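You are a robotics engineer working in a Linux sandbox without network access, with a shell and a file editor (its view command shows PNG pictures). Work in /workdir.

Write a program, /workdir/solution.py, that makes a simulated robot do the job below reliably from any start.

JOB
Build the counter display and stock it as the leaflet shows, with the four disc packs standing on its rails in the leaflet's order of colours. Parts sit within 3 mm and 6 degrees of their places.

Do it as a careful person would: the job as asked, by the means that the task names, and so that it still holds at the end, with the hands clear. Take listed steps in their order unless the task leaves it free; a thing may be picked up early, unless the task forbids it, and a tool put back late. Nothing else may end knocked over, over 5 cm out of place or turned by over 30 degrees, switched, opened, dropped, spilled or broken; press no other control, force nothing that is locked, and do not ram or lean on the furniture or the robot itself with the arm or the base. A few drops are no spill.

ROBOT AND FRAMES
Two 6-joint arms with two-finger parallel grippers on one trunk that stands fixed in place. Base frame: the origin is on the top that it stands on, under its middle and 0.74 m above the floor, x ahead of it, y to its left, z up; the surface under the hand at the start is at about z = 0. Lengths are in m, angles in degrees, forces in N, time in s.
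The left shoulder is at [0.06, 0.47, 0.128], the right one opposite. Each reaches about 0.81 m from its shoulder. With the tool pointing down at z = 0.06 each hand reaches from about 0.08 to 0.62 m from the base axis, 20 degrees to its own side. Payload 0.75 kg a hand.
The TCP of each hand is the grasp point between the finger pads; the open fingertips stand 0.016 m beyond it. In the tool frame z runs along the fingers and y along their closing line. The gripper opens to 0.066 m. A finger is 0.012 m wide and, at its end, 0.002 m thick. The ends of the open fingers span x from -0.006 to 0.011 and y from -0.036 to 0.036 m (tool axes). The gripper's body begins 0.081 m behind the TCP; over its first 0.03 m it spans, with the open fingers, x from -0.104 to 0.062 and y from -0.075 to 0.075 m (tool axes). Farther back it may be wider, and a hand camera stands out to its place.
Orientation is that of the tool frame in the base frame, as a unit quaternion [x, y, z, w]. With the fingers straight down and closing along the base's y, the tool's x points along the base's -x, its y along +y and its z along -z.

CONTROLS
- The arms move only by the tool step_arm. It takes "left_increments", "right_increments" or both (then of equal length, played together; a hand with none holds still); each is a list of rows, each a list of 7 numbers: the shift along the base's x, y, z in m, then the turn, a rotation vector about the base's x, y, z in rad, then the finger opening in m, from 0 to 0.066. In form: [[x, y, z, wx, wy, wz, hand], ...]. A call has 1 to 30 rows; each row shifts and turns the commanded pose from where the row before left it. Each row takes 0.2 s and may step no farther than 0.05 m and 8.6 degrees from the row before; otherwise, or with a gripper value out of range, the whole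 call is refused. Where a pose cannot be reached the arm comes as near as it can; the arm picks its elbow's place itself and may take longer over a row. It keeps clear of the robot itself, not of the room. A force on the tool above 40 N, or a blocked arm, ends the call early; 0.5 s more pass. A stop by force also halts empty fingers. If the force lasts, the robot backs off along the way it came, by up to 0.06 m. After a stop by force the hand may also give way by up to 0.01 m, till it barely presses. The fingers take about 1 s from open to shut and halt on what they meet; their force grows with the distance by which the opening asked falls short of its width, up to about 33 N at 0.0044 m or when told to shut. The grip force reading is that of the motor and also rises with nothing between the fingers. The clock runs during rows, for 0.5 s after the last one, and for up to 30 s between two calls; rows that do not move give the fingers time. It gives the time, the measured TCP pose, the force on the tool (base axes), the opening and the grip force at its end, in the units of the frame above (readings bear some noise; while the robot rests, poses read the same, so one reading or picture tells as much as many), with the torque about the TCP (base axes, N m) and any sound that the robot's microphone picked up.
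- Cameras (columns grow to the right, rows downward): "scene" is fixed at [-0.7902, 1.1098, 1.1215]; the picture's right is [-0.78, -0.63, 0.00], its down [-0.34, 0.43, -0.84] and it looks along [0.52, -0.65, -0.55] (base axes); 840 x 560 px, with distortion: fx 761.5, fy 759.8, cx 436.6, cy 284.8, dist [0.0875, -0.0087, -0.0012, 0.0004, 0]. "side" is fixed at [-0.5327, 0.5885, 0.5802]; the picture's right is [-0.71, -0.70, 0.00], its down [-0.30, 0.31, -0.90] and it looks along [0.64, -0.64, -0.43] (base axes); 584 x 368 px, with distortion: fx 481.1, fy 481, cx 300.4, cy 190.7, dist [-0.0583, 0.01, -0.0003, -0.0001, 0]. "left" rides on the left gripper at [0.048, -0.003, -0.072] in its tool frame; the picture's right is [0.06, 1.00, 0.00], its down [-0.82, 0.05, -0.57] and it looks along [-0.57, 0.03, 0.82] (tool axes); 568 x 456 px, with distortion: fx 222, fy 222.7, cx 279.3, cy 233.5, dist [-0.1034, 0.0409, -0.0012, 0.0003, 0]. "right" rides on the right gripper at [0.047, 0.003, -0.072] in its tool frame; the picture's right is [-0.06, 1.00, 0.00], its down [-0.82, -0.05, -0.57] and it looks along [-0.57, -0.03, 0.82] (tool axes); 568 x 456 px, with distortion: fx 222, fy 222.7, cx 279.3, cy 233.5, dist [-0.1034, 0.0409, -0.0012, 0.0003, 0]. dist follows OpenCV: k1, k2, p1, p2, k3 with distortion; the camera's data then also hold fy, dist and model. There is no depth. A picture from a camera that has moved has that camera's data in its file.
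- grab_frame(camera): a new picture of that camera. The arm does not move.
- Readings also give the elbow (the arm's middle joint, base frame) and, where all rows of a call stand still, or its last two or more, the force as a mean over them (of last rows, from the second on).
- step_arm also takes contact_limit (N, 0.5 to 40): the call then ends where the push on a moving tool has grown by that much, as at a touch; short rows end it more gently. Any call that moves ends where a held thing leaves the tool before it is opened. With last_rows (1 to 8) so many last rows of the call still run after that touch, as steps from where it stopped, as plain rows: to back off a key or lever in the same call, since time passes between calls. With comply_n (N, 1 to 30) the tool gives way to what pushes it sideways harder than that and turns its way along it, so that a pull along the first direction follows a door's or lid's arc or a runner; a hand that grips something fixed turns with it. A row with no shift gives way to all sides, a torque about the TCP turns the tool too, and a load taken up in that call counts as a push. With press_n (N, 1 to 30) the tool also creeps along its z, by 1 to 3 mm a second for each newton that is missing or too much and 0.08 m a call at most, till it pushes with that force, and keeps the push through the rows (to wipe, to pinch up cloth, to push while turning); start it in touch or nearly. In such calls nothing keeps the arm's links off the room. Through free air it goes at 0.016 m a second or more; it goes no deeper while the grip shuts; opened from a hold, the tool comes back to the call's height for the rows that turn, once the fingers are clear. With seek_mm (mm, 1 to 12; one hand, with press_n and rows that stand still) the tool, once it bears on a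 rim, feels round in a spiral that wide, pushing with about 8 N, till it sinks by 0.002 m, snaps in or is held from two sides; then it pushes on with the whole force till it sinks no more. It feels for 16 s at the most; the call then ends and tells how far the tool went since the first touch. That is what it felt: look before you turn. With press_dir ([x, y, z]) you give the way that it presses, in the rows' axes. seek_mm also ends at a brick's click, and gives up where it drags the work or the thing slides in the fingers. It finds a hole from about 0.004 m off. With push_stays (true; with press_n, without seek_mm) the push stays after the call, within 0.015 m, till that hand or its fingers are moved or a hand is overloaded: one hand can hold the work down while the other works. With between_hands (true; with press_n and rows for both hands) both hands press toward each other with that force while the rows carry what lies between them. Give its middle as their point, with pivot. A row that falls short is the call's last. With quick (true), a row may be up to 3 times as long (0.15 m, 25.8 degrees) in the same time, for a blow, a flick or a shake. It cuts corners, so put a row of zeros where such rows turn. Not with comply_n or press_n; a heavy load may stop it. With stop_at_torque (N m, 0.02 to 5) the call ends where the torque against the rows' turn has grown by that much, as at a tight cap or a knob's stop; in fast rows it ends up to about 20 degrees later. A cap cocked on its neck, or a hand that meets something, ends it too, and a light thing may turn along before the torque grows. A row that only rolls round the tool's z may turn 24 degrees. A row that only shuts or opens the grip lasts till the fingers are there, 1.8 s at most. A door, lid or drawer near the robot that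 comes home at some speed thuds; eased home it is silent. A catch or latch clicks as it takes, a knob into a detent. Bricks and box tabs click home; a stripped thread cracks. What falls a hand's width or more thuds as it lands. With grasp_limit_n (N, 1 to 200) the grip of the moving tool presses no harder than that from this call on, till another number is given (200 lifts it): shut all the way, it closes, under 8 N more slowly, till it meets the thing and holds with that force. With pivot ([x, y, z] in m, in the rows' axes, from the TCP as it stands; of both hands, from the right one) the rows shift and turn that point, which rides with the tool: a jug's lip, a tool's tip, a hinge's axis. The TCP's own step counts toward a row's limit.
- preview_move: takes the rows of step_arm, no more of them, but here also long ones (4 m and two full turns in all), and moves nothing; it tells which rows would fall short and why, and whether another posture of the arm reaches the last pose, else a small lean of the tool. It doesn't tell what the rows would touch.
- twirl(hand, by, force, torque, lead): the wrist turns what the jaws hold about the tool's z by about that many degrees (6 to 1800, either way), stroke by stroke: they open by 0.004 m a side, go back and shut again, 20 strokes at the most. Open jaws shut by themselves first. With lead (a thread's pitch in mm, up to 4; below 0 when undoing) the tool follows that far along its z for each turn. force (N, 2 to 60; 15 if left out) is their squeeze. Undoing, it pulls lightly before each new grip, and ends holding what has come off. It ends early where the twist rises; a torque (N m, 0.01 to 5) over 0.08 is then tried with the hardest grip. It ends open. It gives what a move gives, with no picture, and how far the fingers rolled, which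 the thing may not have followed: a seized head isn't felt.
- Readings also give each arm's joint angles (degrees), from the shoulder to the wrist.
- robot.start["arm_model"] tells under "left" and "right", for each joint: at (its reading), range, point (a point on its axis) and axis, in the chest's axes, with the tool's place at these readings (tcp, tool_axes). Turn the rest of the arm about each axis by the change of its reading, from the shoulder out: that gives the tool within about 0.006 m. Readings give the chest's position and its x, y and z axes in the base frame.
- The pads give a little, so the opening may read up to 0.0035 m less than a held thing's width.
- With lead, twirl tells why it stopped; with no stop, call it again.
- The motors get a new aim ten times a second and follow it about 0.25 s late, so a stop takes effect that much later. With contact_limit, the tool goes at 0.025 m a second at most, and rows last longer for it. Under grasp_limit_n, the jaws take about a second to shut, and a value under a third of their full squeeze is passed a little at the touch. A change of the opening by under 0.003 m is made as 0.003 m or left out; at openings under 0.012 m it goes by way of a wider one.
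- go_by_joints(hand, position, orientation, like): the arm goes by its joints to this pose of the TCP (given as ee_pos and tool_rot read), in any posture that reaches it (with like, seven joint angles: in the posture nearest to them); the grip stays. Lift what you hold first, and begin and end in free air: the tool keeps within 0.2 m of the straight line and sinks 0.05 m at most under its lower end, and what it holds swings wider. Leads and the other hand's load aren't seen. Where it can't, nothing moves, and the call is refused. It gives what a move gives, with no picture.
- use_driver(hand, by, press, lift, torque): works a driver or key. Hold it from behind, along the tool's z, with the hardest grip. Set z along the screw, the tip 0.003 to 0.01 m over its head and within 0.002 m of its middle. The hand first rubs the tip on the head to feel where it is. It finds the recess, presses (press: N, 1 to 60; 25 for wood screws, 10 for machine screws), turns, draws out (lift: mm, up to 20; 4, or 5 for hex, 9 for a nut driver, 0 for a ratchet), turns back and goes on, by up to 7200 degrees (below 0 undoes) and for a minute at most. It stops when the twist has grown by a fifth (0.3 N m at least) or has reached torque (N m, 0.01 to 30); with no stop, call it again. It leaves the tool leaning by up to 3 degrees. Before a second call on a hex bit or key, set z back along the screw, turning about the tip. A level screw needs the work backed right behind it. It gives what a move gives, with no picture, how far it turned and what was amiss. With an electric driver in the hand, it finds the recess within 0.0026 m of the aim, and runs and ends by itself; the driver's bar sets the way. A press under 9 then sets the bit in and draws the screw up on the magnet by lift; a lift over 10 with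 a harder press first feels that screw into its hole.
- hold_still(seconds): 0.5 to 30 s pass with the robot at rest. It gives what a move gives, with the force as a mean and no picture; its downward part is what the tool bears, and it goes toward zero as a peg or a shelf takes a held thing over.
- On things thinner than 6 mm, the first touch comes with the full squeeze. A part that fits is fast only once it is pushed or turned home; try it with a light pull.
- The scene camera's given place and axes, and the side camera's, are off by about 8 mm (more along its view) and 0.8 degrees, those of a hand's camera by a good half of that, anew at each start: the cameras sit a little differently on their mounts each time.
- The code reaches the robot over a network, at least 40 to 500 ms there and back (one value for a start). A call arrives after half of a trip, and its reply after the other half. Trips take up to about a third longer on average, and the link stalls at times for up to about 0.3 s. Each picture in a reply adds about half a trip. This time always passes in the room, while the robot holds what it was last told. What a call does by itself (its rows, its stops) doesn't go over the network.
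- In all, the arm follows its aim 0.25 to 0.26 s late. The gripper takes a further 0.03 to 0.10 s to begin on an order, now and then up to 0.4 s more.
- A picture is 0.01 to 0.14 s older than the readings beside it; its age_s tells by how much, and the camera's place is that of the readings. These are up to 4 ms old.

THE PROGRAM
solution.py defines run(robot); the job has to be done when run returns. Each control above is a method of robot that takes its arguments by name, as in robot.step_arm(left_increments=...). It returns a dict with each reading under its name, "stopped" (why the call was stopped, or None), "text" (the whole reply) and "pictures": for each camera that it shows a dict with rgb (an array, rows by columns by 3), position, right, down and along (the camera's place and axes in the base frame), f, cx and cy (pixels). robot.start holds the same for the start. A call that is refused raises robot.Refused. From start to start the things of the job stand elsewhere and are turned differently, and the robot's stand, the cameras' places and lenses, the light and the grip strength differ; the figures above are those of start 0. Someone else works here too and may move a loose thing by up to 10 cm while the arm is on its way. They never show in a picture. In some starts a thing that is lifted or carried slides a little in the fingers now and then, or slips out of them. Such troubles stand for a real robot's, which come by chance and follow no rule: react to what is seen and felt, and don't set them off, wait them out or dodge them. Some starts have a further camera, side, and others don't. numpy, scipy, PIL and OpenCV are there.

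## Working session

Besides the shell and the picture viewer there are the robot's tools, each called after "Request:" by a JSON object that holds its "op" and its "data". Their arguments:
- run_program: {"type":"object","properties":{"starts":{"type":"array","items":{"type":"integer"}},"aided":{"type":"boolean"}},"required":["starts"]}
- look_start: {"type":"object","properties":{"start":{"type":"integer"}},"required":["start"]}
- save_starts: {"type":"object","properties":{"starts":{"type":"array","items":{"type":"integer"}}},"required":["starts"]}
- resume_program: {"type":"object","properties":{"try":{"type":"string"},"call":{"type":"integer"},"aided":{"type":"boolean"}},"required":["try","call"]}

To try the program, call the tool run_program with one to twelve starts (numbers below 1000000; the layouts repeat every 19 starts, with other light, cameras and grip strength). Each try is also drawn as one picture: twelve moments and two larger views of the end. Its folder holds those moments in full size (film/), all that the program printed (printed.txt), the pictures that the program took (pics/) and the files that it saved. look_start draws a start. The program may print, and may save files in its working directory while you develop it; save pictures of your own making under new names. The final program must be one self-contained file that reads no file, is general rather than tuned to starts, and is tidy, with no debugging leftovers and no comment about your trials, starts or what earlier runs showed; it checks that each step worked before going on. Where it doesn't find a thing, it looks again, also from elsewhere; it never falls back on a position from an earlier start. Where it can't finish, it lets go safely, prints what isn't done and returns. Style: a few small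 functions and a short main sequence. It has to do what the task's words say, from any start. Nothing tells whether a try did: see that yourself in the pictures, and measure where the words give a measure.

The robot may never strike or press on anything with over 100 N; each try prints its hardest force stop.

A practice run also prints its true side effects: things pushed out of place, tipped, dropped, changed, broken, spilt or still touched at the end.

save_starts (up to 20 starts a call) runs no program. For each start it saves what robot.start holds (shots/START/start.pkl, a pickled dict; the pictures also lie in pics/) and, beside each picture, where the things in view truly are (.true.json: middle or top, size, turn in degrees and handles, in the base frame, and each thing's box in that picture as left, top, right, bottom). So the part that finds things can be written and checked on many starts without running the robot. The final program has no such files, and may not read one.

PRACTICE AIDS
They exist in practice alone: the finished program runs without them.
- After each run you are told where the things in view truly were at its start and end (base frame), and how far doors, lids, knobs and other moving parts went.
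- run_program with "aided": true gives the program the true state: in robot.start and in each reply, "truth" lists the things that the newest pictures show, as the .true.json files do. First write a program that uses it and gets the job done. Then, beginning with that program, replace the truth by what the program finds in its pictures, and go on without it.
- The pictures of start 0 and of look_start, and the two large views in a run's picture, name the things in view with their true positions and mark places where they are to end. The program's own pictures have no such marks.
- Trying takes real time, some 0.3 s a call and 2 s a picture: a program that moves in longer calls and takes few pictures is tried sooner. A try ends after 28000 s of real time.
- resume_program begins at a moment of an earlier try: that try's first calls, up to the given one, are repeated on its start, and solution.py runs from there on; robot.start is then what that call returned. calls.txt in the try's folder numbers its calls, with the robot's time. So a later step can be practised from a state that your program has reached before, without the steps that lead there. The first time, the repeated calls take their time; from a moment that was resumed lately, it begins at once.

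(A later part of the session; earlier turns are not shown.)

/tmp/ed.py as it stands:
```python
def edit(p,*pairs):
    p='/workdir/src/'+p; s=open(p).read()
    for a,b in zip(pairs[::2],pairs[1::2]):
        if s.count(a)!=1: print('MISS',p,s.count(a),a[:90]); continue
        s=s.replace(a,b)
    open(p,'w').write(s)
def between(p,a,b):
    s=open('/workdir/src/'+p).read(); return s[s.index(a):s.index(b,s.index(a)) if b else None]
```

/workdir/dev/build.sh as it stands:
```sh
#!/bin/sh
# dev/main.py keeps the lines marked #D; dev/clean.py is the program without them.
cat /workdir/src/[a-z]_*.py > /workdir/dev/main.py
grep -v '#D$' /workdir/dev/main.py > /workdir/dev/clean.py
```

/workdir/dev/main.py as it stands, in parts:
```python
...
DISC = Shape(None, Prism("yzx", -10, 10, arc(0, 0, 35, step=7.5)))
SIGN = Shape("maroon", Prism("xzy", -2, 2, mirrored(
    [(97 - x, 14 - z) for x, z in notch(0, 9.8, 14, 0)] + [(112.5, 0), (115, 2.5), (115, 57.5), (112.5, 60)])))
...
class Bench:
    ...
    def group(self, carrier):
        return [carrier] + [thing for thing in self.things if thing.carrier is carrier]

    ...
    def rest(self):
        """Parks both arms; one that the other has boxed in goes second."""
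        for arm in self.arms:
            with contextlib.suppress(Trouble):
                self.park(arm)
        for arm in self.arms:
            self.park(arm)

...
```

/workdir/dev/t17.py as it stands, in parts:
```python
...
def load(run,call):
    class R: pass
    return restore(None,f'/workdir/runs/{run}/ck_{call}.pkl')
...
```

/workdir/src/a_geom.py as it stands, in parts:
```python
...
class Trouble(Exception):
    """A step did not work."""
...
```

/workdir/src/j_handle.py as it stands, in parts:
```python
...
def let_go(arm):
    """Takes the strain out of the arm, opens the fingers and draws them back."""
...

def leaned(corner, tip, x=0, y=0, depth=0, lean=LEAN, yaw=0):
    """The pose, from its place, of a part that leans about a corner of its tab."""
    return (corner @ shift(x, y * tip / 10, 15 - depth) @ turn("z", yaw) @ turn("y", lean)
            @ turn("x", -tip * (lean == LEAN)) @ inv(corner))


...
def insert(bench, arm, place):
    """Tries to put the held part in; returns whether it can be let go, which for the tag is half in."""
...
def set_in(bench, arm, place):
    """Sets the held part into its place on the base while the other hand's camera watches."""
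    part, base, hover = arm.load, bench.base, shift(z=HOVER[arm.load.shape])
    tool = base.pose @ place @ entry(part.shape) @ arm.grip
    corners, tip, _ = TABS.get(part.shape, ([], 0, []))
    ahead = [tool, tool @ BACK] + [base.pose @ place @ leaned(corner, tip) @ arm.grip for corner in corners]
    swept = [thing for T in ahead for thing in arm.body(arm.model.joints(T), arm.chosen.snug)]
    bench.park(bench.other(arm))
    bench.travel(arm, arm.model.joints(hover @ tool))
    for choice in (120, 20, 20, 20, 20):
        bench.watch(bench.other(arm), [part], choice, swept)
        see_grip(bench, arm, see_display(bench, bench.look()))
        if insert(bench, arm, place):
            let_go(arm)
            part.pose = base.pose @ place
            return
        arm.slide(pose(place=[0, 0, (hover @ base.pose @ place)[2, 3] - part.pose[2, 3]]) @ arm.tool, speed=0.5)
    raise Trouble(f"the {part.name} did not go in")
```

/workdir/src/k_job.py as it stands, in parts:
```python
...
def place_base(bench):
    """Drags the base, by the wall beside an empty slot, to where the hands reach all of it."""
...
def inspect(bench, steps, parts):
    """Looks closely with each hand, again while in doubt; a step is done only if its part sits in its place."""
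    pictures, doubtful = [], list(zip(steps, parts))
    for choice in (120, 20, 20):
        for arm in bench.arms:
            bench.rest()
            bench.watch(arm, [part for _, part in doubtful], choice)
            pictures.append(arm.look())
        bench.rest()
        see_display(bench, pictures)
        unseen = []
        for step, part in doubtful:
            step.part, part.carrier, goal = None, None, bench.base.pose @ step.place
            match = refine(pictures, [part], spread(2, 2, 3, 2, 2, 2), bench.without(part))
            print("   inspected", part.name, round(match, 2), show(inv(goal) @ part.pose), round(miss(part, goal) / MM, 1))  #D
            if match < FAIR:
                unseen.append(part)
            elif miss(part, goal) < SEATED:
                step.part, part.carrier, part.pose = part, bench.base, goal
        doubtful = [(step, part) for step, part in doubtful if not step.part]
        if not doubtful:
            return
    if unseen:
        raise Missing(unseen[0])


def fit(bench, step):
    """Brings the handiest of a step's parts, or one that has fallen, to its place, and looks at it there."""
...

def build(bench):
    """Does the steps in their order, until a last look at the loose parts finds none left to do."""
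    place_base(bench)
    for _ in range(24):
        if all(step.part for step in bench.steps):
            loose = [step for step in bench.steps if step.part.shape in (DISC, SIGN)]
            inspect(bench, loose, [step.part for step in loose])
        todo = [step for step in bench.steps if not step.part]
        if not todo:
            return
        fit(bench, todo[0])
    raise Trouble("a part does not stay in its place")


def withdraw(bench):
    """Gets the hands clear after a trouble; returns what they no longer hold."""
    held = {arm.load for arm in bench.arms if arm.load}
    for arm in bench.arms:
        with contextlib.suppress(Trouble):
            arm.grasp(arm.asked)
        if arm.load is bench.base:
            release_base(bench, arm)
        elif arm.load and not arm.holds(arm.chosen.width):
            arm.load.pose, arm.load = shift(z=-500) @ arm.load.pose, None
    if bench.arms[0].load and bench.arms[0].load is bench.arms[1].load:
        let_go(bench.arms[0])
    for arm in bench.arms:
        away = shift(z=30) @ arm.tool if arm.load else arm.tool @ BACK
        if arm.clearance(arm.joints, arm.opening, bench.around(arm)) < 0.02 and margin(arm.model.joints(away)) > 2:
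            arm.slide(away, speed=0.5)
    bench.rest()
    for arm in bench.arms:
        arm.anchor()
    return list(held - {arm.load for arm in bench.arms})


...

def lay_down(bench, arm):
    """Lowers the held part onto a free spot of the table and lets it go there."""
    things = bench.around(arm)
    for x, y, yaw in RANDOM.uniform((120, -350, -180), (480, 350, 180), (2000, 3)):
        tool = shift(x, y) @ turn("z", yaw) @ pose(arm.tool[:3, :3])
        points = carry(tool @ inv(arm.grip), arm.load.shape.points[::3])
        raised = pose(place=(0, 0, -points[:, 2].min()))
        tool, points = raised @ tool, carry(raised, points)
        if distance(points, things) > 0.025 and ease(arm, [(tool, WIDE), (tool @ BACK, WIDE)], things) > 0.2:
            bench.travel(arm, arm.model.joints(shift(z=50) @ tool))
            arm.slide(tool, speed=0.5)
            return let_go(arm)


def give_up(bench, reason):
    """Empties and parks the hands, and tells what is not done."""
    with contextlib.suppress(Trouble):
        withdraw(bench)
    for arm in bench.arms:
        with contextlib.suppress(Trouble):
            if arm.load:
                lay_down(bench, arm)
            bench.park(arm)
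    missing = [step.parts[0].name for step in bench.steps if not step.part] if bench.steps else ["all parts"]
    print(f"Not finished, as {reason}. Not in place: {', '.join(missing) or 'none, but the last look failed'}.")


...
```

Request:
{"op": "run_program", "data": {"starts": [57,98,99,100,101]}}

```text
start 57: the program ran to its end; ended at 1247 s after 451 calls; force stops 0; side effects: none; picture: runs/039_start57/film.png
truly, at the start (base frame, m): display base middle [0.238, 0.05, 0.011], turned -8.0 degrees; display side middle [0.351, 0.307, 0.069], turned -78.0 degrees; display side middle [0.363, 0.254, 0.069], turned -78.0 degrees; price tag middle [0.369, 0.202, 0.025], turned -78.0 degrees; header sign middle [0.215, 0.281, 0.035], turned -114.0 degrees; beaded rail middle [0.216, -0.246, 0.019], turned -86.0 degrees; beaded rail middle [0.268, -0.243, 0.019], turned -86.0 degrees; disc pack middle [0.269, -0.428, 0.035], turned -85.0 degrees; disc pack middle [0.04, -0.27, 0.035], turned 2.0 degrees; disc pack middle [0.1, -0.127, 0.035], turned -86.0 degrees; disc pack middle [0.425, -0.46, 0.035], turned -72.0 degrees; leaflet middle [0.569, -0.002, 0.133], turned -90.0 degrees; rail rest middle [0.241, -0.244, 0.011], turned -86.0 degrees; parts rack middle [0.358, 0.252, 0.01], turned -78.0 degrees; pack rest middle [0.37, -0.245, 0.007], turned -90.0 degrees; sign rest middle [0.215, 0.281, 0.008], turned -114.0 degrees
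truly, at the end (base frame, m): display base middle [0.237, 0.049, 0.011], turned -8.0 degrees; display side middle [0.142, 0.071, 0.071], turned -8.0 degrees; display side middle [0.334, 0.044, 0.071], turned -8.0 degrees; price tag middle [0.228, -0.01, 0.027], turned -8.0 degrees; header sign middle [0.244, 0.101, 0.13], turned -8.0 degrees; beaded rail middle [0.239, 0.066, 0.042], turned -8.0 degrees; beaded rail middle [0.232, 0.018, 0.042], turned -8.0 degrees; disc pack middle [0.175, 0.051, 0.073], turned -8.0 degrees; disc pack middle [0.214, 0.045, 0.073], turned -8.0 degrees; disc pack middle [0.256, 0.039, 0.073], turned -8.0 degrees; disc pack middle [0.297, 0.033, 0.073], turned -8.0 degrees; sign rest middle [0.213, 0.283, 0.008], turned -114.0 degrees; rail rest middle [0.241, -0.244, 0.011], turned -86.0 degrees; parts rack middle [0.357, 0.253, 0.01], turned -78.0 degrees; pack rest middle [0.37, -0.245, 0.007], turned -90.0 degrees; clamp bar middle [0.215, -0.67, 0.016], turned -90.0 degrees
DONE 201

start 98: the program ran to its end; ended at 1841 s after 596 calls; force stops 0; side effects: none; picture: runs/039_start98/film.png
truly, at the start (base frame, m): display base middle [0.279, 0.02, 0.011], turned -87.0 degrees; display side middle [0.377, 0.349, 0.069], turned -112.0 degrees; display side middle [0.357, 0.299, 0.069], turned -112.0 degrees; price tag middle [0.332, 0.252, 0.025], turned -112.0 degrees; header sign middle [0.218, 0.317, 0.035], turned -79.0 degrees; beaded rail middle [0.202, -0.274, 0.019], turned -99.0 degrees; beaded rail middle [0.253, -0.282, 0.019], turned -99.0 degrees; disc pack middle [0.265, -0.454, 0.035], turned 14.0 degrees; disc pack middle [0.419, -0.071, 0.035], turned -156.0 degrees; disc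 pack middle [0.435, -0.38, 0.035], turned -19.0 degrees; disc pack middle [0.132, -0.017, 0.035], turned -140.0 degrees; pack rest middle [0.37, -0.245, 0.007], turned -90.0 degrees; parts rack middle [0.352, 0.3, 0.01], turned -112.0 degrees; leaflet middle [0.566, 0.034, 0.133], turned -87.0 degrees; rail rest middle [0.227, -0.278, 0.011], turned -99.0 degrees; sign rest middle [0.218, 0.317, 0.008], turned -79.0 degrees
truly, at the end (base frame, m): display base middle [0.279, 0.023, 0.011], turned -86.0 degrees; display side middle [0.293, -0.074, 0.071], turned -86.0 degrees; display side middle [0.28, 0.12, 0.071], turned -86.0 degrees; price tag middle [0.219, 0.019, 0.027], turned -86.0 degrees; header sign middle [0.331, 0.026, 0.13], turned -86.0 degrees; beaded rail middle [0.296, 0.025, 0.042], turned -86.0 degrees; beaded rail middle [0.247, 0.02, 0.042], turned 94.0 degrees; disc pack middle [0.267, 0.085, 0.073], turned 94.0 degrees; disc pack middle [0.27, 0.042, 0.073], turned 94.0 degrees; disc pack middle [0.273, 0.001, 0.073], turned 94.0 degrees; disc pack middle [0.275, -0.04, 0.073], turned -86.0 degrees; sign rest middle [0.215, 0.317, 0.008], turned -80.0 degrees; rail rest middle [0.227, -0.279, 0.011], turned -99.0 degrees; parts rack middle [0.353, 0.302, 0.01], turned -112.0 degrees; pack rest middle [0.37, -0.245, 0.007], turned -90.0 degrees; clamp bar middle [0.215, -0.67, 0.016], turned -90.0 degrees
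MISPLACED rack 88
TROUBLE 85 0 the rack is not where it was
MISPLACED rail rest 27
TROUBLE 186 2 the rail rest is not where it was
MISPLACED pack 32
TROUBLE 294 4 the pack is not where it was
MISPLACED pack 73
TROUBLE 383 6 the pack is not where it was
MISPLACED sign rest 22
DONE 217

start 99: the program ran to its end; ended at 3207 s after 1221 calls; force stops 0; side effects: none; picture: runs/039_start99/film.png
truly, at the start (base frame, m): display base middle [0.35, 0.019, 0.011], turned -101.0 degrees; display side middle [0.394, 0.35, 0.069], turned -88.0 degrees; display side middle [0.396, 0.295, 0.069], turned -88.0 degrees; price tag middle [0.393, 0.243, 0.025], turned -88.0 degrees; header sign middle [0.247, 0.332, 0.035], turned -125.0 degrees; beaded rail middle [0.162, -0.224, 0.019], turned -91.0 degrees; beaded rail middle [0.214, -0.225, 0.019], turned -91.0 degrees; disc pack middle [0.46, -0.367, 0.035], turned 92.0 degrees; disc pack middle [0.187, 0.125, 0.035], turned 45.0 degrees; disc pack middle [0.283, -0.432, 0.035], turned -101.0 degrees; disc pack middle [0.214, 0.024, 0.035], turned -24.0 degrees; leaflet middle [0.559, -0.019, 0.133], turned -89.0 degrees; rail rest middle [0.187, -0.225, 0.011], turned -91.0 degrees; pack rest middle [0.37, -0.245, 0.007], turned -90.0 degrees; sign rest middle [0.247, 0.332, 0.008], turned -125.0 degrees; parts rack middle [0.391, 0.294, 0.01], turned -88.0 degrees
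truly, at the end (base frame, m): display base middle [0.382, 0.148, 0.011], turned -96.0 degrees; display side middle [0.38, 0.05, 0.071], turned -96.0 degrees; display side middle [0.4, 0.244, 0.071], turned -96.0 degrees; price tag middle [0.323, 0.154, 0.027], turned -96.0 degrees; header sign middle [0.435, 0.143, 0.13], turned -96.0 degrees; beaded rail middle [0.4, 0.146, 0.042], turned -96.0 degrees; beaded rail middle [0.351, 0.15, 0.042], turned 84.0 degrees; disc pack middle [0.382, 0.21, 0.073], turned 84.0 degrees; disc pack middle [0.377, 0.168, 0.073], turned 84.0 degrees; disc pack middle [0.373, 0.126, 0.073], turned 84.0 degrees; disc pack middle [0.369, 0.086, 0.073], turned -96.0 degrees; sign rest middle [0.246, 0.332, 0.008], turned -124.0 degrees; parts rack middle [0.401, 0.342, 0.01], turned -96.0 degrees; rail rest middle [0.187, -0.225, 0.011], turned -91.0 degrees; pack rest middle [0.37, -0.245, 0.007], turned -90.0 degrees; clamp bar middle [0.215, -0.67, 0.016], turned -90.0 degrees
MISPLACED base 52
TROUBLE 96 0 the base is not where it was
MISPLACED rail rest 64
TROUBLE 220 3 the rail rest is not where it was
MISPLACED base 27
TROUBLE 475 5 the base is not where it was
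TROUBLE 540 5 the base is not where it was
TROUBLE 605 5 the base is not where it was
TROUBLE 710 5 the base is not where it was
TROUBLE 777 5 the base is not where it was
TROUBLE 843 5 the base is not where it was
MISPLACED pack 60
TROUBLE 941 7 the pack is not where it was
MISPLACED rack 93
TROUBLE 1054 9 the rack is not where it was
TROUBLE 1128 4 the pack is not where it was
DONE 292

start 100: the program ran to its end; ended at 339 s after 122 calls; force stops 0; side effects: none; picture: runs/039_start100/film.png
truly, at the start (base frame, m): display base middle [0.236, -0.027, 0.011], turned -92.0 degrees; display side middle [0.409, 0.286, 0.069], turned -80.0 degrees; display side middle [0.418, 0.232, 0.069], turned -80.0 degrees; price tag middle [0.422, 0.18, 0.025], turned -80.0 degrees; header sign middle [0.256, 0.268, 0.035], turned -79.0 degrees; beaded rail middle [0.194, -0.277, 0.019], turned -108.0 degrees; beaded rail middle [0.243, -0.293, 0.019], turned -108.0 degrees; disc pack middle [0.485, -0.327, 0.035], turned 146.0 degrees; disc pack middle [0.41, -0.405, 0.035], turned 141.0 degrees; disc pack middle [0.394, -0.061, 0.035], turned -28.0 degrees; disc pack middle [0.36, 0.054, 0.035], turned -44.0 degrees; pack rest middle [0.394, -0.276, 0.007], turned -85.0 degrees; parts rack middle [0.414, 0.231, 0.01], turned -80.0 degrees; rail rest middle [0.218, -0.285, 0.011], turned -108.0 degrees; sign rest middle [0.256, 0.268, 0.008], turned -79.0 degrees; leaflet middle [0.619, -0.03, 0.133], turned -90.0 degrees
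truly, at the end (base frame, m): display base middle [0.236, -0.027, 0.011], turned -92.0 degrees; display side middle [0.117, -0.206, 0.068], turned 110.0 degrees; display side middle [0.418, 0.232, 0.069], turned -80.0 degrees; price tag middle [0.422, 0.18, 0.025], turned -80.0 degrees; header sign middle [0.256, 0.268, 0.035], turned -79.0 degrees; beaded rail middle [0.194, -0.277, 0.019], turned -108.0 degrees; beaded rail middle [0.243, -0.293, 0.019], turned -108.0 degrees; disc pack middle [0.485, -0.327, 0.035], turned 146.0 degrees; disc pack middle [0.41, -0.405, 0.035], turned 141.0 degrees; disc pack middle [0.394, -0.061, 0.035], turned -28.0 degrees; disc pack middle [0.36, 0.054, 0.035], turned -44.0 degrees; rail rest middle [0.218, -0.285, 0.011], turned -108.0 degrees; sign rest middle [0.256, 0.268, 0.008], turned -79.0 degrees; pack rest middle [0.394, -0.276, 0.007], turned -85.0 degrees; parts rack middle [0.413, 0.231, 0.01], turned -80.0 degrees; clamp bar middle [0.265, -0.72, 0.016], turned -90.0 degrees
Not finished, as injected. Not in place: side, side, rail, rail, pack, pack, pack, pack, sign, tag.

start 101: the program ran to its end; ended at 811 s after 293 calls; force stops 0; side effects: none; picture: runs/039_start101/film.png
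truly, at the start (base frame, m): display base middle [0.411, -0.016, 0.011], turned 98.0 degrees; display side middle [0.396, 0.262, 0.069], turned -85.0 degrees; display side middle [0.401, 0.207, 0.069], turned -85.0 degrees; price tag middle [0.401, 0.155, 0.025], turned -85.0 degrees; header sign middle [0.262, 0.244, 0.035], turned -97.0 degrees; beaded rail middle [0.279, -0.35, 0.019], turned -80.0 degrees; beaded rail middle [0.33, -0.341, 0.019], turned -80.0 degrees; disc pack middle [0.412, -0.518, 0.035], turned -6.0 degrees; disc pack middle [0.221, -0.147, 0.035], turned 15.0 degrees; disc pack middle [0.539, -0.376, 0.035], turned -21.0 degrees; disc pack middle [0.117, -0.284, 0.035], turned -57.0 degrees; parts rack middle [0.396, 0.207, 0.01], turned -85.0 degrees; sign rest middle [0.262, 0.244, 0.008], turned -97.0 degrees; pack rest middle [0.42, -0.295, 0.007], turned -90.0 degrees; rail rest middle [0.304, -0.346, 0.011], turned -80.0 degrees; leaflet middle [0.621, -0.005, 0.133], turned -88.0 degrees
truly, at the end (base frame, m): display base middle [0.26, 0.004, 0.011], turned 163.0 degrees; display side middle [0.165, 0.025, 0.071], turned 163.0 degrees; display side middle [0.351, -0.033, 0.071], turned 163.0 degrees; price tag middle [0.401, 0.157, 0.025], turned -84.0 degrees; header sign middle [0.262, 0.244, 0.035], turned -97.0 degrees; beaded rail middle [0.256, -0.012, 0.042], turned 163.0 degrees; beaded rail middle [0.269, 0.033, 0.042], turned 163.0 degrees; disc pack middle [0.462, -0.092, 0.035], turned -81.0 degrees; disc pack middle [0.221, -0.147, 0.035], turned 15.0 degrees; disc pack middle [0.539, -0.376, 0.035], turned -21.0 degrees; disc pack middle [0.117, -0.284, 0.035], turned -57.0 degrees; rail rest middle [0.303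, -0.346, 0.011], turned -79.0 degrees; sign rest middle [0.262, 0.244, 0.008], turned -97.0 degrees; pack rest middle [0.42, -0.295, 0.007], turned -90.0 degrees; parts rack middle [0.396, 0.208, 0.01], turned -84.0 degrees; clamp bar middle [0.265, -0.72, 0.016], turned -90.0 degrees
Not finished, as injected. Not in place: pack, pack, pack, pack, sign, tag.
```

```bash
cd /workdir && grep -v "feel\|shut\|      grip\|down\|drag \[\|yaw\|deeper\|push" runs/039_start99/debug.txt | cut -c1-170 | sed -n '10,125p'
```

```text
   found pack white 0.88 0.52 [0.183 0.126 0.034]
   order ('pink', 'white', 'yellow', 'green') 3.0
CHECKPOINT 79 stock
   workability 0.6
MISPLACED base 52
side  0.75 left 0.87 grip 10 left 0.87 grip 10  53 14
   pick rack 0.85 [-0.3  0.2 -0.5  0.   0.1  0.1]
   pick side 0.79 [-0.3  0.2 -0.5 -0.  -0.   0. ]
      display 0.19 [ 2.3  1.6 -0.3  0.  -0.1  0.5] 0.21 [-0.1  2.2 -1.7] 0.19 [-0.5  2.9 -0.9]
Looking again, as the base is not where it was.
CHECKPOINT 96 trouble
TROUBLE 96 0 the base is not where it was
   found base walnut 0.77 0.4 [0.346 0.018 0.011]
   workability 0.6
side  0.51 left 1.00 grip 10 left 0.51 grip 10  1 21
      display 0.62 [-0.4  0.1  0.3 -0.1  0.   0.3] 0.92 [ 0.5 -1.2 -0.6] 0.66 [-0.2  0.4  0.4]
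      display 0.7 [-2.5  0.   0.1 -0.1  0.   0.3] 0.97 [ 0.3 -1.1 -0.5] 0.70 [-0.3 -0.1 -0.2]
   set side [ 0.4 -0.1 -0.1  0.4  0.5  0.1] 1.5
      display 0.8 [ 0.3 -0.5 -0.5  0.1  0.1 -0.2] 0.86 [-0.3 -0.2 -0.3] 0.83 [0.3 0.3 0.1]
   inspected side 0.78 [ 0.1 -0.2 -0.3  0.1  0.   0.1] 0.4
CHECKPOINT 145 fit 0
side  0.78 left 0.88 grip 12 left 0.88 grip 12  51 9
   pick rack 0.84 [-0.3 -0.5  0.1  0.1 -0.1  0.4]
   pick side 0.88 [-0.3 -0.5  0.1  0.1 -0.1  0.4]
      display 0.75 [ 0.1 -0.3  0.6  0.  -0.  -0. ] 0.95 [-0.1  0.2 -0.7] 0.75 [-0.3 -0.3 -0.2]
      display 0.79 [-1.3 -0.3  0.   0.  -0.1 -0.1] 0.97 [-0.1  0.6 -0. ] 0.77 [-0.2 -0.2 -0.3]
   set side [ 0.1 -0.1 -0.4 -0.1  0.2  0. ] 0.6
      display 0.85 [ 0.1  0.6 -0.1  0.  -0.   0. ] 0.91 [-0.1  0.1 -0.1] 0.80 [ 0.1 -0.1 -0.1]
   inspected side 0.8 [ 0.2  0.1  0.   0.2  0.1 -0.1] 0.7
CHECKPOINT 184 fit 1
rail  0.88 right 0.93 grip 8 right 0.94 grip 8  50 20
   pick rail rest 0.62 [ 0.3  0.1  0.1 -0.1  0.  -0.1]
   pick rail 0.7 [ 0.4  0.1  0.3 -0.2 -0.1 -0.1]
      display 0.74 [-0.1 -0.5 -0.2  0.1  0.1 -0.1] 0.78 [ 0.1  0.3 -0.4] 0.73 [ 0.3 -0.1  0.3]
      display 0.78 [ 0.   0.1 -0.   0.1 -0.1  0. ] 0.81 [ 0.1  0.1 -0.1] 0.72 [ 0.1 -0.   0.1]
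   set rail [ 0.2  0.3  0.   0.5 -0.   0. ] 0.4
      display 0.78 [ 0.1 -0.4 -0.2  0.   0.  -0. ] 0.87 [ 0.3  0.2 -0.1] 0.78 [-0.2 -0.  -0. ]
   inspected rail 0.66 [ 0.6  0.3  0.2 -0.4  0.2  0.2] 0.9
CHECKPOINT 218 fit 2
MISPLACED rail rest 64
rail  0.88 right 0.93 grip 3 right 0.94 grip 3  58 22
   pick rail rest 0.23 [-0.  0.  0.  0.  0.  0.]
Looking again, as the rail rest is not where it was.
CHECKPOINT 220 trouble
TROUBLE 220 3 the rail rest is not where it was
   found rail rest walnut 0.62 0.66 [ 0.182 -0.225  0.012]
rail  0.88 right 0.93 grip 8 right 0.94 grip 8  48 22
   pick rail rest 0.6 [ 0.5 -1.5  0.7  0.1 -0.1 -0.2]
   pick rail 0.67 [ 0.6 -1.6  0.8 -0.  -0.  -0.2]
      display 0.71 [-0.4  0.4  0.2 -0.1 -0.  -0. ] 0.79 [ 0.   0.1 -0.1] 0.59 [ 0.9 -0.1  0.3]
      display 0.69 [-0.3 -0.   0.2  0.  -0.  -0.1] 0.80 [ 0.   0.1 -0.2] 0.57 [1.8 0.3 0.5]
   set rail [ 0.4  0.1  0.   0.1 -0.1  0.1] 0.5
      display 0.61 [ 0.1  0.2 -0.1 -0.   0.   0. ] 0.76 [-0.  -0.3 -0.4] 0.64 [0.  0.3 0.5]
   inspected rail 0.72 [ 0.5  0.1 -0.1  0.3 -0.2 -0.1] 0.7
CHECKPOINT 290 fit 3
pack  0.25 right 1.00 grip 0 left 1.00 grip 0 HANDOVER 12 2
   pick pack 0.94 [-0.7 -0.1  0.9 -0.  -0.   0.1]
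   pick pack 0.95 [-0.7 -0.2  1.1 -0.  -0.1  0.1]
      display 0.64 [ 0.9 -0.1 -0.2 -0.   0.1  0.2] 0.73 [0.1 0.1 0.5] 0.65 [-0.2 -0.3 -0.1]
      display 0.61 [-0.5 -0.1 -0.1  0.1 -0.   0. ] 0.67 [0.1 0.1 0.4] 0.63 [-0.2 -0.6  0.1]
   set pack [ 0.4  0.4 -0.2 -0.9  0.4 -0.3] 0.7
      display 0.65 [ 0.6  0.6  0.5 -0.1 -0.1  0. ] 0.74 [-0.3  0.1 -0.3] 0.62 [0.4 0.  0.5]
   inspected pack 0.83 [ 0.6 -0.2 -0.1 -0.5  0.5 -0.3] 1.0
CHECKPOINT 346 fit 4
MISPLACED base 27
pack  0.74 left 1.00 grip 1 left 0.74 grip 1  14 4
   pick pack 0.91 [-0.1  0.4  0.1 -0.  -0.3  0.2]
   pick pack 0.92 [ 0.2  0.4  0.2 -0.  -0.9  0.4]
      display 0.5 [ 2.6  7.3 -0.5  0.1  0.  -1.7] 0.58 [0.5 0.1 1.2] 0.52 [ 2.  -1.2  1. ]
      display 0.5 [-5.9 -0.3 -0.2  0.2  0.  -0.3] 0.56 [-1.1  0.1  1.5] 0.56 [-0.3 -1.4  1.4]
   set pack [-6.2 -0.4  4.4 -0.7 -0.9  0.3] 8.0
      display 0.53 [-0.3  0.2  0.3  0.1  0.   0. ] 0.59 [-0.4  0.1  0.9] 0.54 [-0.1 -1.   0.9]
      display 0.59 [-7.  -0.4 -0.   0.1 -0.   0.1] 0.68 [-0.1  0.1  0.4] 0.61 [-0.3 -0.9  0.3]
   set pack [-7.5 -0.6  4.3 -1.3 -0.1  0.1] 8.7
      display 0.57 [ 0.1 -0.  -0.3  0.1 -0.   0. ] 0.65 [-0.7  0.2  1.2] 0.62 [-0.1 -1.2  0.7]
      display 0.35 [ 1.1 -0.4 -0.2  0.  -0.  -0.1] 0.36 [-0.3  0.1  0.8] 0.38 [-0.1 -0.4  0.1]
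Looking again, as the base is not where it was.
CHECKPOINT 475 trouble
TROUBLE 475 5 the base is not where it was
   found base walnut 0.62 0.35 [0.351 0.065 0.011]
pack  0.74 left 1.00 grip 1 left 0.74 grip 1  1 2
      display 0.55 [-0.3 -0.  -0.5  0.1  0.1  0.2] 0.67 [-0.2  0.2  0.5] 0.59 [-0.1 -1.1  0.4]
      display 0.24 [-0.8  3.  -0.5  0.1  0.   0.9] 0.27 [-0.6 -0.  -1.2] 0.28 [ 0.5  0.3 -1. ]
Looking again, as the base is not where it was.
CHECKPOINT 540 trouble
TROUBLE 540 5 the base is not where it was
   found base walnut 0.6 0.34 [0.358 0.081 0.011]
pack  0.74 left 1.00 grip 1 left 0.74 grip 1  1 2
      display 0.61 [-0.2  0.  -0.3  0.   0.   0.1] 0.70 [-0.   0.1  0.4] 0.63 [-0.1 -1.   0.1]
      display 0.22 [-2.6  2.4  0.2  0.  -0.  -0.6] 0.22 [-0.9  2.3  0.8] 0.29 [ 0.2 -0.1  0.4]
Looking again, as the base is not where it was.
CHECKPOINT 605 trouble
TROUBLE 605 5 the base is not where it was
   found base walnut 0.63 0.36 [0.366 0.1   0.011]
pack  0.74 left 1.00 grip 1 left 0.74 grip 1  1 2
      display 0.51 [ 0.4  0.3  0.3 -0.   0.2 -0.1] 0.66 [-0.4  0.3  0.1] 0.60 [ 1.1 -0.2  0.4]
      display 0.49 [-6.1  0.1  0.2 -0.1  0.   0.9] 0.57 [-0.4  0.2  0. ] 0.60 [ 0.6 -0.2 -0. ]
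   set pack [ 6.1  0.5  3.6  0.3 -1.9 -1.7] 7.7
      display 0.48 [-1.   0.1  0.1  0.1  0.1 -0.1] 0.56 [-0.6  0.3 -0.1] 0.60 [0.9 0.1 0.7]
      display 0.3 [0.7 0.5 0.3 0.1 0.  1.2] 0.31 [ 0.   0.3 -0.3] 0.36 [-0.3 -0.5  0.1]
Looking again, as the base is not where it was.
CHECKPOINT 710 trouble
TROUBLE 710 5 the base is not where it was
   found base walnut 0.6 0.34 [0.369 0.115 0.011]
pack  0.74 left 1.00 grip 1 left 0.74 grip 1  1 2
      display 0.57 [ 0.3 -0.4 -0.3  0.1 -0.   0.1] 0.67 [-0.1  0.3  0.8] 0.59 [-0.  -0.2 -0.3]
      display 0.19 [-0.8  1.  -0.1  0.  -0.  -0.5] 0.16 [1.5 1.4 0.4] 0.27 [-0.  -0.2 -0. ]
Looking again, as the base is not where it was.
CHECKPOINT 777 trouble
TROUBLE 777 5 the base is not where it was
   found base walnut 0.63 0.29 [0.375 0.132 0.011]
pack  0.74 left 1.00 grip 1 left 0.74 grip 1  1 2
      display 0.55 [ 0.   0.8 -0.2 -0.1 -0.   0.1] 0.63 [0.1 0.1 0.2] 0.63 [ 0.1 -1.   0.3]
      display 0.23 [-1.2  1.5 -0.3 -0.   0.   1.3] 0.23 [-0.7  0.3  0.7] 0.32 [ 1.1 -1.2  0.3]
Looking again, as the base is not where it was.
CHECKPOINT 843 trouble
```

```bash
cd /workdir && grep -v "shut\|down\|drag \[\|yaw\|deeper" runs/039_start99/debug.txt | cut -c1-170 | awk '/TROUBLE 475/{f=1} /TROUBLE 540/{f=0} f' | head -24;  grep -v "feel\|shut\|      grip\|down\|drag \[\|yaw\|deeper\|push" runs/039_start99/debug.txt | cut -c1-170 | sed -n '126,160p'; ls runs/039_start99/my | sed -n '40,110p' | tr '\n' ' '; cat dev/ov.py
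```

```text
TROUBLE 475 5 the base is not where it was
   found base walnut 0.62 0.35 [0.351 0.065 0.011]
pack  0.74 left 1.00 grip 1 left 0.74 grip 1  1 2
      display 0.55 [-0.3 -0.  -0.5  0.1  0.1  0.2] 0.67 [-0.2  0.2  0.5] 0.59 [-0.1 -1.1  0.4]
      grip 1 0.85 [ 0.6 -0.2  0.  -0.8 -0.7 -0.1]
      feel [0. 0.] [-0.  -0.3  7.3  0.  -0.2 -0. ]
      feel [0. 0.] [-0.4 -1.8  6.2 -0.6  0.3 -0. ]
      push [0. 0.] [-0.7 -3.   5.5 -0.7  0.5  0.4]
      feel [0.2 1. ] [ 1.2 -2.4  5.4 -0.8  0.3  0.2]
      push [0.2 1. ] [ 1.2 -2.3  5.  -0.7  0.2  0.3]
      feel [-0.2  2.2] [ 1.4 -1.8  5.5 -1.1  0.6  0.2]
      push [-0.2  2.2] [ 1.  -2.2  4.8 -0.9  0.3  0.5]
      feel [-0.8  4. ] [ 2.1 -0.6  5.8 -1.2  0.3  0.7]
      push [-0.8  4. ] [ 1.6 -1.3  5.2 -1.3  0.3  0.7]
      feel [-2.1  2.5] [ 0.7 -2.7  4.4 -0.8 -0.1  0.7]
      push [-2.1  2.5] [ 0.8 -2.7  4.2 -1.  -0.   0.9]
      feel [-2.5  4. ] [ 0.8 -2.8  4.5 -1.2  0.1  0.8]
      push [-2.5  4. ] [ 0.7 -2.7  4.3 -1.2  0.1  1.1]
      feel [-3.6  4. ] [ 0.5 -2.8  4.3 -1.  -0.2  0.8]
      push [-3.6  4. ] [ 0.4 -2.7  4.2 -1.  -0.2  1. ]
      feel [-4.  4.] [ 0.7 -2.7  4.3 -1.  -0.3  0.9]
      push [-4.  4.] [ 0.5 -2.8  4.2 -1.3 -0.2  1. ]
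      feel [-4.  4.] [ 0.8 -2.7  4.3 -1.  -0.2  0.9]
      push [-4.  4.] [ 0.8 -2.7  4.2 -1.1 -0.3  1.1]
TROUBLE 843 5 the base is not where it was
   found base walnut 0.63 0.37 [0.379 0.147 0.012]
pack  0.74 left 1.00 grip 1 left 0.74 grip 1  1 2
      display 0.45 [ 0.6  0.4  0.3  0.   0.1 -0.3] 0.57 [-0.3  0.6 -0.3] 0.57 [ 0.5 -0.5  0.1]
      display 0.48 [-0.1  0.1 -0.1  0.1  0.1  0.2] 0.56 [-0.2  0.5 -0.5] 0.58 [ 0.5 -0.3 -0.1]
   set pack [ 0.7 -0.  -0.2 -0.5 -0.1  0.2] 0.9
      display 0.5 [-0.2 -0.4 -0.8  0.  -0.   0.4] 0.66 [0.1 1.1 0.7] 0.59 [-0.2 -0.7 -0. ]
   inspected pack 0.84 [ 0.9  0.1  0.4 -0.4  0.1  0.5] 1.2
CHECKPOINT 889 fit 5
pack  0.19 right 1.00 grip 0 left 0.74 grip 0 HANDOVER 12 2
   pick pack 0.96 [-0.6  0.4  0.5 -0.   0.2 -0.2]
   pick pack 0.96 [-0.8  0.3  0.6 -0.   0.6 -0.1]
      display 0.55 [-0.1  0.   0.   0.1 -0.1 -0.2] 0.68 [0.2 0.4 0.8] 0.66 [-0.4 -0.6 -0.2]
      display 0.56 [-0.2 -0.3  0.2  0.  -0.1 -0. ] 0.65 [0.2 0.2 0.5] 0.64 [-0.5 -0.4 -0.3]
   set pack [ 1.2  0.4  0.3 -0.4 -0.2  0.4] 1.4
      display 0.54 [ 0.3  0.2 -0.5 -0.1  0.1  0. ] 0.74 [0.2 0.4 0.6] 0.61 [-0.1 -0.6 -0.2]
   inspected pack 0.8 [ 1.2  0.4  0.2 -0.3 -0.6  0.6] 1.7
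CHECKPOINT 939 fit 6
MISPLACED pack 60
pack  0.74 left 1.00 grip 0 left 0.74 grip 0  22 4
   pick pack 0.12 [ 0. -0.  0.  0. -0. -0.]
Looking again, as the pack is not where it was.
CHECKPOINT 941 trouble
TROUBLE 941 7 the pack is not where it was
   found pack green 0.82 0.75 [0.21  0.024 0.036]
pack  0.74 left 1.00 grip 0 left 0.74 grip 0  22 4
   pick pack 0.9 [-0.3  0.4 -0.8  0.   0.1  0.1]
   pick pack 0.9 [-0.5  0.5 -1.   0.   0.4  0.1]
      display 0.61 [-0.4 -0.1  0.1  0.  -0.  -0.2] 0.75 [0.3 0.3 0.7] 0.67 [-0.3 -0.5 -0. ]
      display 0.65 [ 0.4  0.1  0.2  0.1 -0.1 -0. ] 0.73 [ 0.3  0.1 -0.1] 0.67 [-0.6  0.1 -0.3]
   set pack [0.2 0.6 0.3 0.6 0.2 0.3] 0.7
      display 0.62 [-0.3 -0.5 -0.1 -0.   0.1  0.2] 0.75 [-0.   0.3  0.6] 0.58 [ 0.1 -0.4  0. ]
   inspected pack 0.85 [ 0.5  0.1  0.5  0.2 -0.   0.1] 0.6
CHECKPOINT 1011 fit 7
sign  0.94 left 1.00 grip 5 left 0.94 grip 5  58 34
040_rail.jpg 041_pack.jpg 042_pack.jpg 043_pack.jpg 044_base.jpg 045_pack.jpg 046_base.jpg 047_pack.jpg 048_base.jpg 049_pack.jpg 050_pack.jpg 051_pack.jpg 052_base.jpg 053_pack.jpg 054_base.jpg 055_pack.jpg 056_base.jpg 057_pack.jpg 058_base.jpg 059_pack.jpg 060_base.jpg 061_pack.jpg 062_base.jpg 063_base.jpg 064_pack.jpg 065_base.jpg 066_base.jpg 067_pack.jpg 068_base.jpg 069_base.jpg 070_pack.jpg 071_base.jpg 072_pack.jpg 073_base.jpg 074_pack.jpg 075_base.jpg 076_base.jpg 077_pack.jpg 078_base.jpg 079_base.jpg 080_pack.jpg 081_base.jpg 082_base.jpg 083_pack.jpg 084_base.jpg 085_pack.jpg 086_base.jpg 087_pack.jpg 088_pack.jpg 089_pack.jpg 090_pack.jpg 091_base.jpg 092_pack.jpg 093_base.jpg 094_pack.jpg 095_base.jpg 096_pack.jpg 097_pack.jpg 098_pack.jpg 099_pack.jpg 100_base.jpg 101_pack.jpg 102_base.jpg 103_pack.jpg 104_base.jpg 105_pack.jpg 106_sign rest.jpg 107_sign.jpg 108_base.jpg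 109_sign.jpg 110_base.jpg import cv2,numpy as np,sys,glob
run=sys.argv[1]; ims=[]
for n in sys.argv[2:]:
    im=cv2.imread(glob.glob(f'/workdir/runs/{run}/my/{int(n):03d}_*')[0])
    if im.shape[1]<1000: im=np.hstack([im,0*im])
    ims.append(im)
im=np.vstack(ims); im=(255*(im/255.)**0.7).astype(np.uint8)
if len(ims)>2: im=cv2.resize(im,None,fx=.7,fy=.7,interpolation=cv2.INTER_AREA)
cv2.imwrite('/workdir/v/a.png',im)
```

```bash
cd /workdir && python dev/ov.py 039_start99 56 62 66
```

```text
(no output)
```

View /workdir/v/a.png

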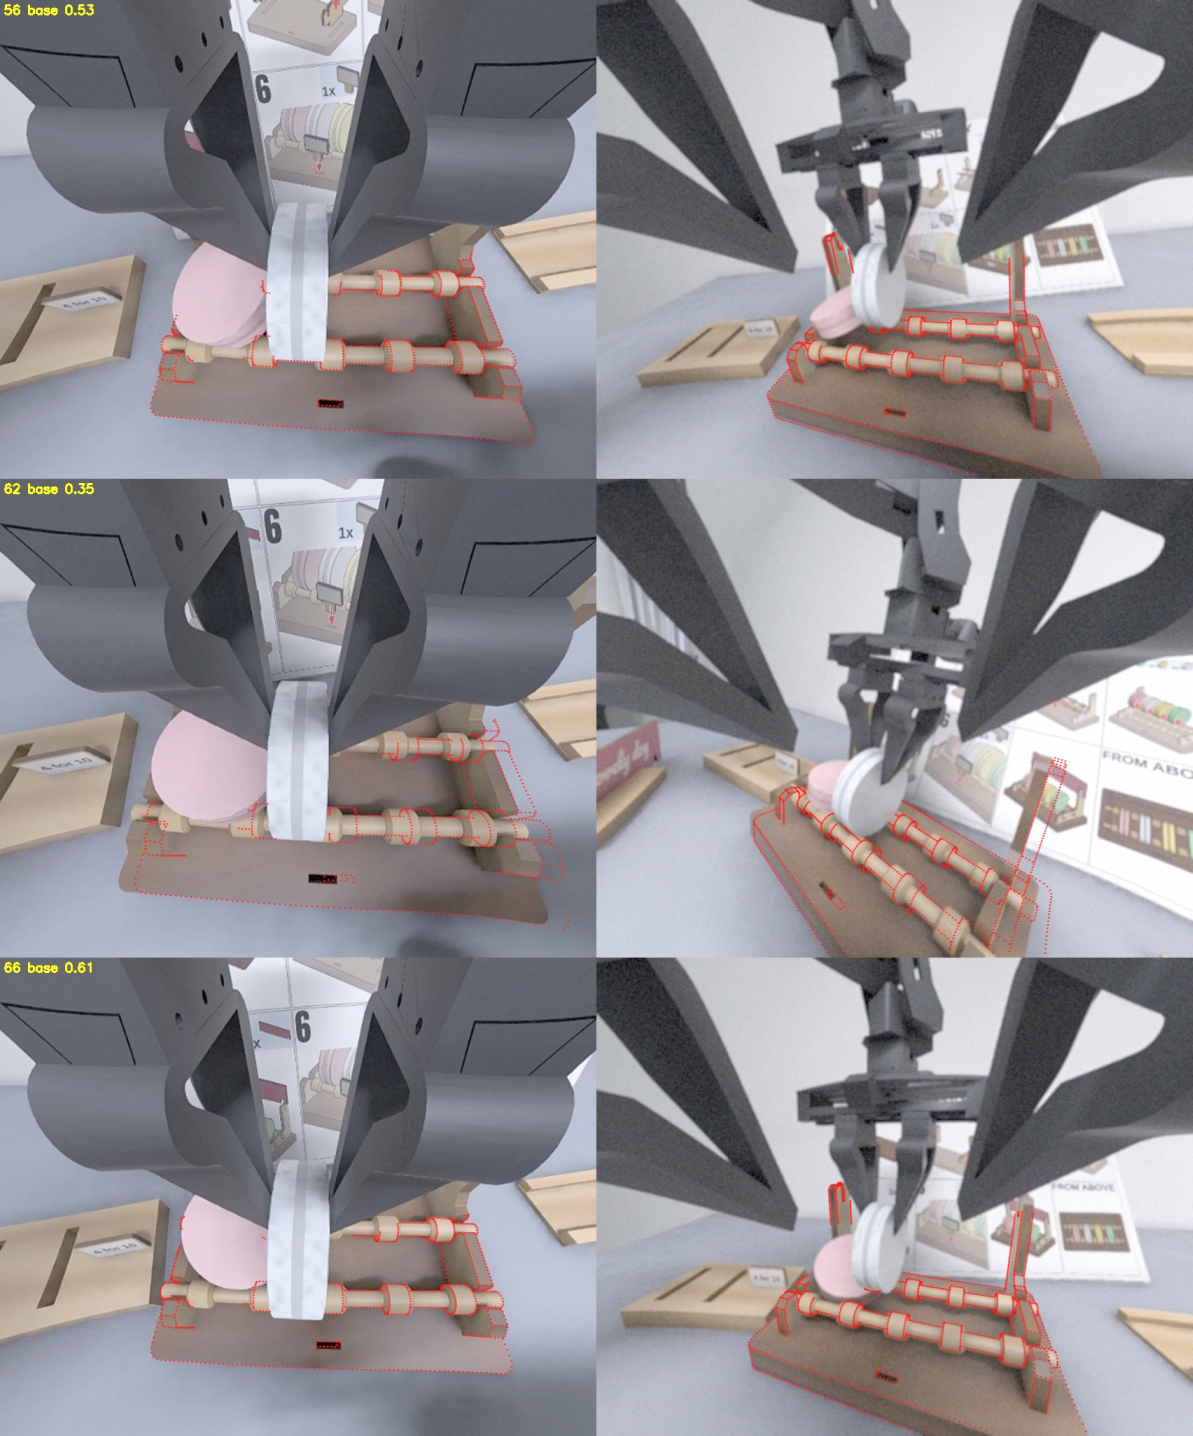

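```bash
cd /workdir && python - <<'E'
import glob,re,collections
C=collections.defaultdict(collections.Counter)
for f in sorted(glob.glob('runs/03[1-58]*/debug.txt')):
    part=None;n=0;state=0
    for l in open(f):
        m=re.match(r'(side|rail|pack|sign|tag) +\d',l)
        if m or l.startswith(('CHECKPOINT','TROUBLE')):
            if part and n: C[part][n]+=1; n>2 and print(f,part,n)
            part=m and m.group(1); n=0; prev=''
        if part:
            k=l.split()[0]
            if k in('down','feel') and prev=='grip': n+=1
            prev=k
for k,v in C.items(): print(k,sorted(v.items()))
E
```

```text
runs/032_start64/debug.txt sign 5
runs/033_start76/debug.txt side 5
runs/033_start83/debug.txt sign 3
side [(1, 63), (5, 1)]
rail [(1, 55), (2, 1)]
pack [(1, 110), (2, 2)]
sign [(1, 26), (2, 1), (3, 1), (5, 1)]
tag [(1, 27), (2, 4)]
```

```bash
cd /workdir && python - <<'E'
import sys; sys.path.insert(0,'/tmp')
from ed import *
edit('j_handle.py','for choice in (120, 20, 20, 20, 20):','for choice in (120, 20, 20):')
K='k_job.py'
ld=between(K,'def lay_down(','def give_up(')
edit(K,ld,'',
'''"""Looks closely with each hand, again''','''"""Looks closely with each free hand, again''',
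'''        for arm in bench.arms:
            bench.rest()
''','''        for arm in bench.free:
            bench.rest()
''',
between(K,'def build(','def withdraw('),'''def inspect_loose(bench):
    """Looks again at the parts that only rest in their places and may have been knocked."""
    loose = [step for step in bench.steps if step.part and step.part.shape in (DISC, SIGN)]
    if loose:
        inspect(bench, loose, [step.part for step in loose])


def build(bench):
    """Does the steps in their order, until a last look at the loose parts finds none left to do."""
    place_base(bench)
    for turn_number in range(24):
        if turn_number == 0 or all(step.part for step in bench.steps):
            inspect_loose(bench)
        todo = [step for step in bench.steps if not step.part]
        if not todo:
            return
        for arm in bench.arms:
            if arm.load and arm.load not in todo[0].parts:
                lay_down(bench, arm)
        fit(bench, todo[0])
    raise Trouble("a part does not stay in its place")


''')
edit(K,'turn_number in range','count in range','turn_number == 0','count == 0')
ld=ld.replace("            return let_go(arm)\n",'            return let_go(arm)\n    raise Trouble(f"there is no room to lay the {arm.load.name} down")\n')
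edit('j_handle.py','def leaned(',ld+'def leaned(')
E
sh dev/build.sh; awk '/^sign/{f=1} /^tag/{f=0} f' runs/033_start83/debug.txt | cut -c1-130 | grep -v "push" | head -70
```

```text
sign  0.89 left 0.94 grip 2 left 0.94 grip 2  52 54
   pick sign rest 0.84 [ 0.1  0.3  0.   0.1  0.1 -0. ]
   pick sign 0.84 [-0.   0.4  0.   0.2  0.2 -0. ]
      shut [-0.2 -0.2  1.3 -0.2  0.3  0.1] 0.0029
      display 0.7 [-0.6  0.3  0.2 -0.2 -0.1 -0.4] 0.71 [-0.1 -0.2  0.3] 0.71 [0.3 0.3 0.7]
      grip 1 0.82 [-0.9  0.3 -9.4  0.4  0.8 -0.2]
      feel [0. 0.] [ 0.4  0.9 31.2  0.2 -0.2  0.7]
      feel [0. 0.] [-1.8 -0.2 25.9 -0.   0.3  0.3]
      feel [0. 0.] [-0.7  0.7 20.1  0.1  0.1  0.4]
      feel [0. 0.] [ 2.   1.  17.2  0.2 -0.5  0.5]
      feel [0. 0.] [ 2.4  0.7 14.9  0.2 -0.5  0.5]
      feel [0. 0.] [ 0.6  0.4 12.2  0.2 -0.1  0.4]
      feel [0. 0.] [-0.5  0.6  9.7  0.3 -0.5  0.5]
      feel [ 0.3 -0.8] [ 0.6  0.6  9.9  0.3 -0.4  0.6]
      feel [-0.1 -1.3] [-0.9 -0.1  9.5  0.5 -0.2  0.3]
      feel [ 0.5 -1.5] [-1.2 -0.6  9.3  0.5 -0.   0.4]
      feel [ 1.1 -1.4] [ 0.3 -0.4  9.8  0.5 -0.1  0.3]
      feel [0.3 2.2] [ 1.2  0.   9.3  0.  -0.3  0.4]
      feel [-0.1  2.3] [ 0.5  0.5  9.4 -0.  -0.2  0.3]
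      feel [ 0.1 -2.4] [-0.5  0.   9.2  0.4 -0.2  0.6]
      feel [ 0.2 -2.4] [-0.3 -0.4  9.4  0.5 -0.1  0.7]
      feel [-0.2  2.6] [ 0.6 -0.1  9.7  0.1  0.1  0.3]
      display 0.6 [ 1.1 -0.4  0.1  0.1  0.  -0.5] 0.73 [-0.6  0.8  0.6] 0.67 [-0.2 -0.6  0. ]
      grip 1 0.83 [ 2.2 -0.5 -0.3 -0.  -4.5 -0.3]
   set sign [ 0.   0.2  9.  -0.  -4.4  0.6] 17.4
      display 0.63 [-0.3 -0.7 -0.7  0.   0.   0.5] 0.68 [-0.9  1.2  0.8] 0.79 [ 0.6 -0.6  0.1]
      grip 1 0.85 [ 5.7 -0.4  3.6  0.2 -0.6  0.3]
      feel [0. 0.] [ 0.6 -1.3 32.5 -0.2  0.1 -0.4]
      feel [0. 0.] [ 0.2 -0.5 28.7  0.   0.1 -0.2]
      feel [0. 0.] [-0.4 -0.7 23.3 -0.1  0.4 -0. ]
      feel [0. 0.] [ 0.3 -0.5 16.1 -0.1  0.2 -0.2]
      feel [0. 0.] [ 0.2 -0.6  8.7 -0.2  0.1 -0.1]
      feel [0. 0.] [-0.  -0.6  5.1 -0.2  0.1 -0.1]
      feel [0. 0.] [ 0.4 -0.4  3.1 -0.1 -0.1 -0.2]
      display 0.6 [-1.1  0.3 -0.1  0.1 -0.1  0.1] 0.64 [0.1 1.1 0.3] 0.76 [ 0.9 -0.6  0.3]
      grip 1 0.81 [ 0.8 -0.6  3.  -0.2 -0.2 -0.2]
   set sign [ 1.9 -1.3  4.3 -0.2 -0.  -0.1] 4.5
      display 0.76 [ 0.7  0.6 -0.3 -0.1  0.  -0.2] 0.71 [-1.1  0.3  1.2] 0.84 [ 0.3 -0.3  0.1]
      grip 1 0.86 [-1.3  1.2 -3.4  0.3 -0.1  0. ]
      feel [0. 0.] [ 0.2 -0.5 31.8 -0.2  0.2  0.3]
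      feel [0. 0.] [ 0.3 -0.4 27.  -0.2  0.2  0.3]
      feel [0. 0.] [ 0.1  0.  21.4 -0.2  0.1  0.4]
      feel [0. 0.] [-0.6 -0.8 17.2 -0.2  0.  -0. ]
      feel [0. 0.] [-0.3 -0.6 14.3 -0.   0.  -0.1]
      feel [0. 0.] [-1.8 -1.   6.4 -0.3  0.7 -0.2]
      feel [0. 0.] [ 0.6 -0.3  2.8 -0.2  0.2 -0.1]
      feel [0. 0.] [ 0.6 -0.3  1.8 -0.1  0.2 -0.2]
      display 0.65 [-0.8 -0.  -0.1 -0.1  0.   0.2] 0.68 [-0.2  0.5  1.1] 0.78 [ 0.6 -0.8  0.5]
      grip 1 0.82 [-0.9 -0.4  0.2 -0.6 -0.1  0.1]
   set sign [ 0.3 -1.1  1.9 -0.6  0.2 -0.2] 2.2
      display 0.66 [ 0.  -0.7  0.5  0.1 -0.  -0. ] 0.66 [-0.3  0.2  0.7] 0.77 [ 0.3 -0.5  0.3]
   inspected sign 0.9 [-0.2 -0.   0.   0.2 -0.  -0.1] 0.4
CHECKPOINT 485 fit 8
```

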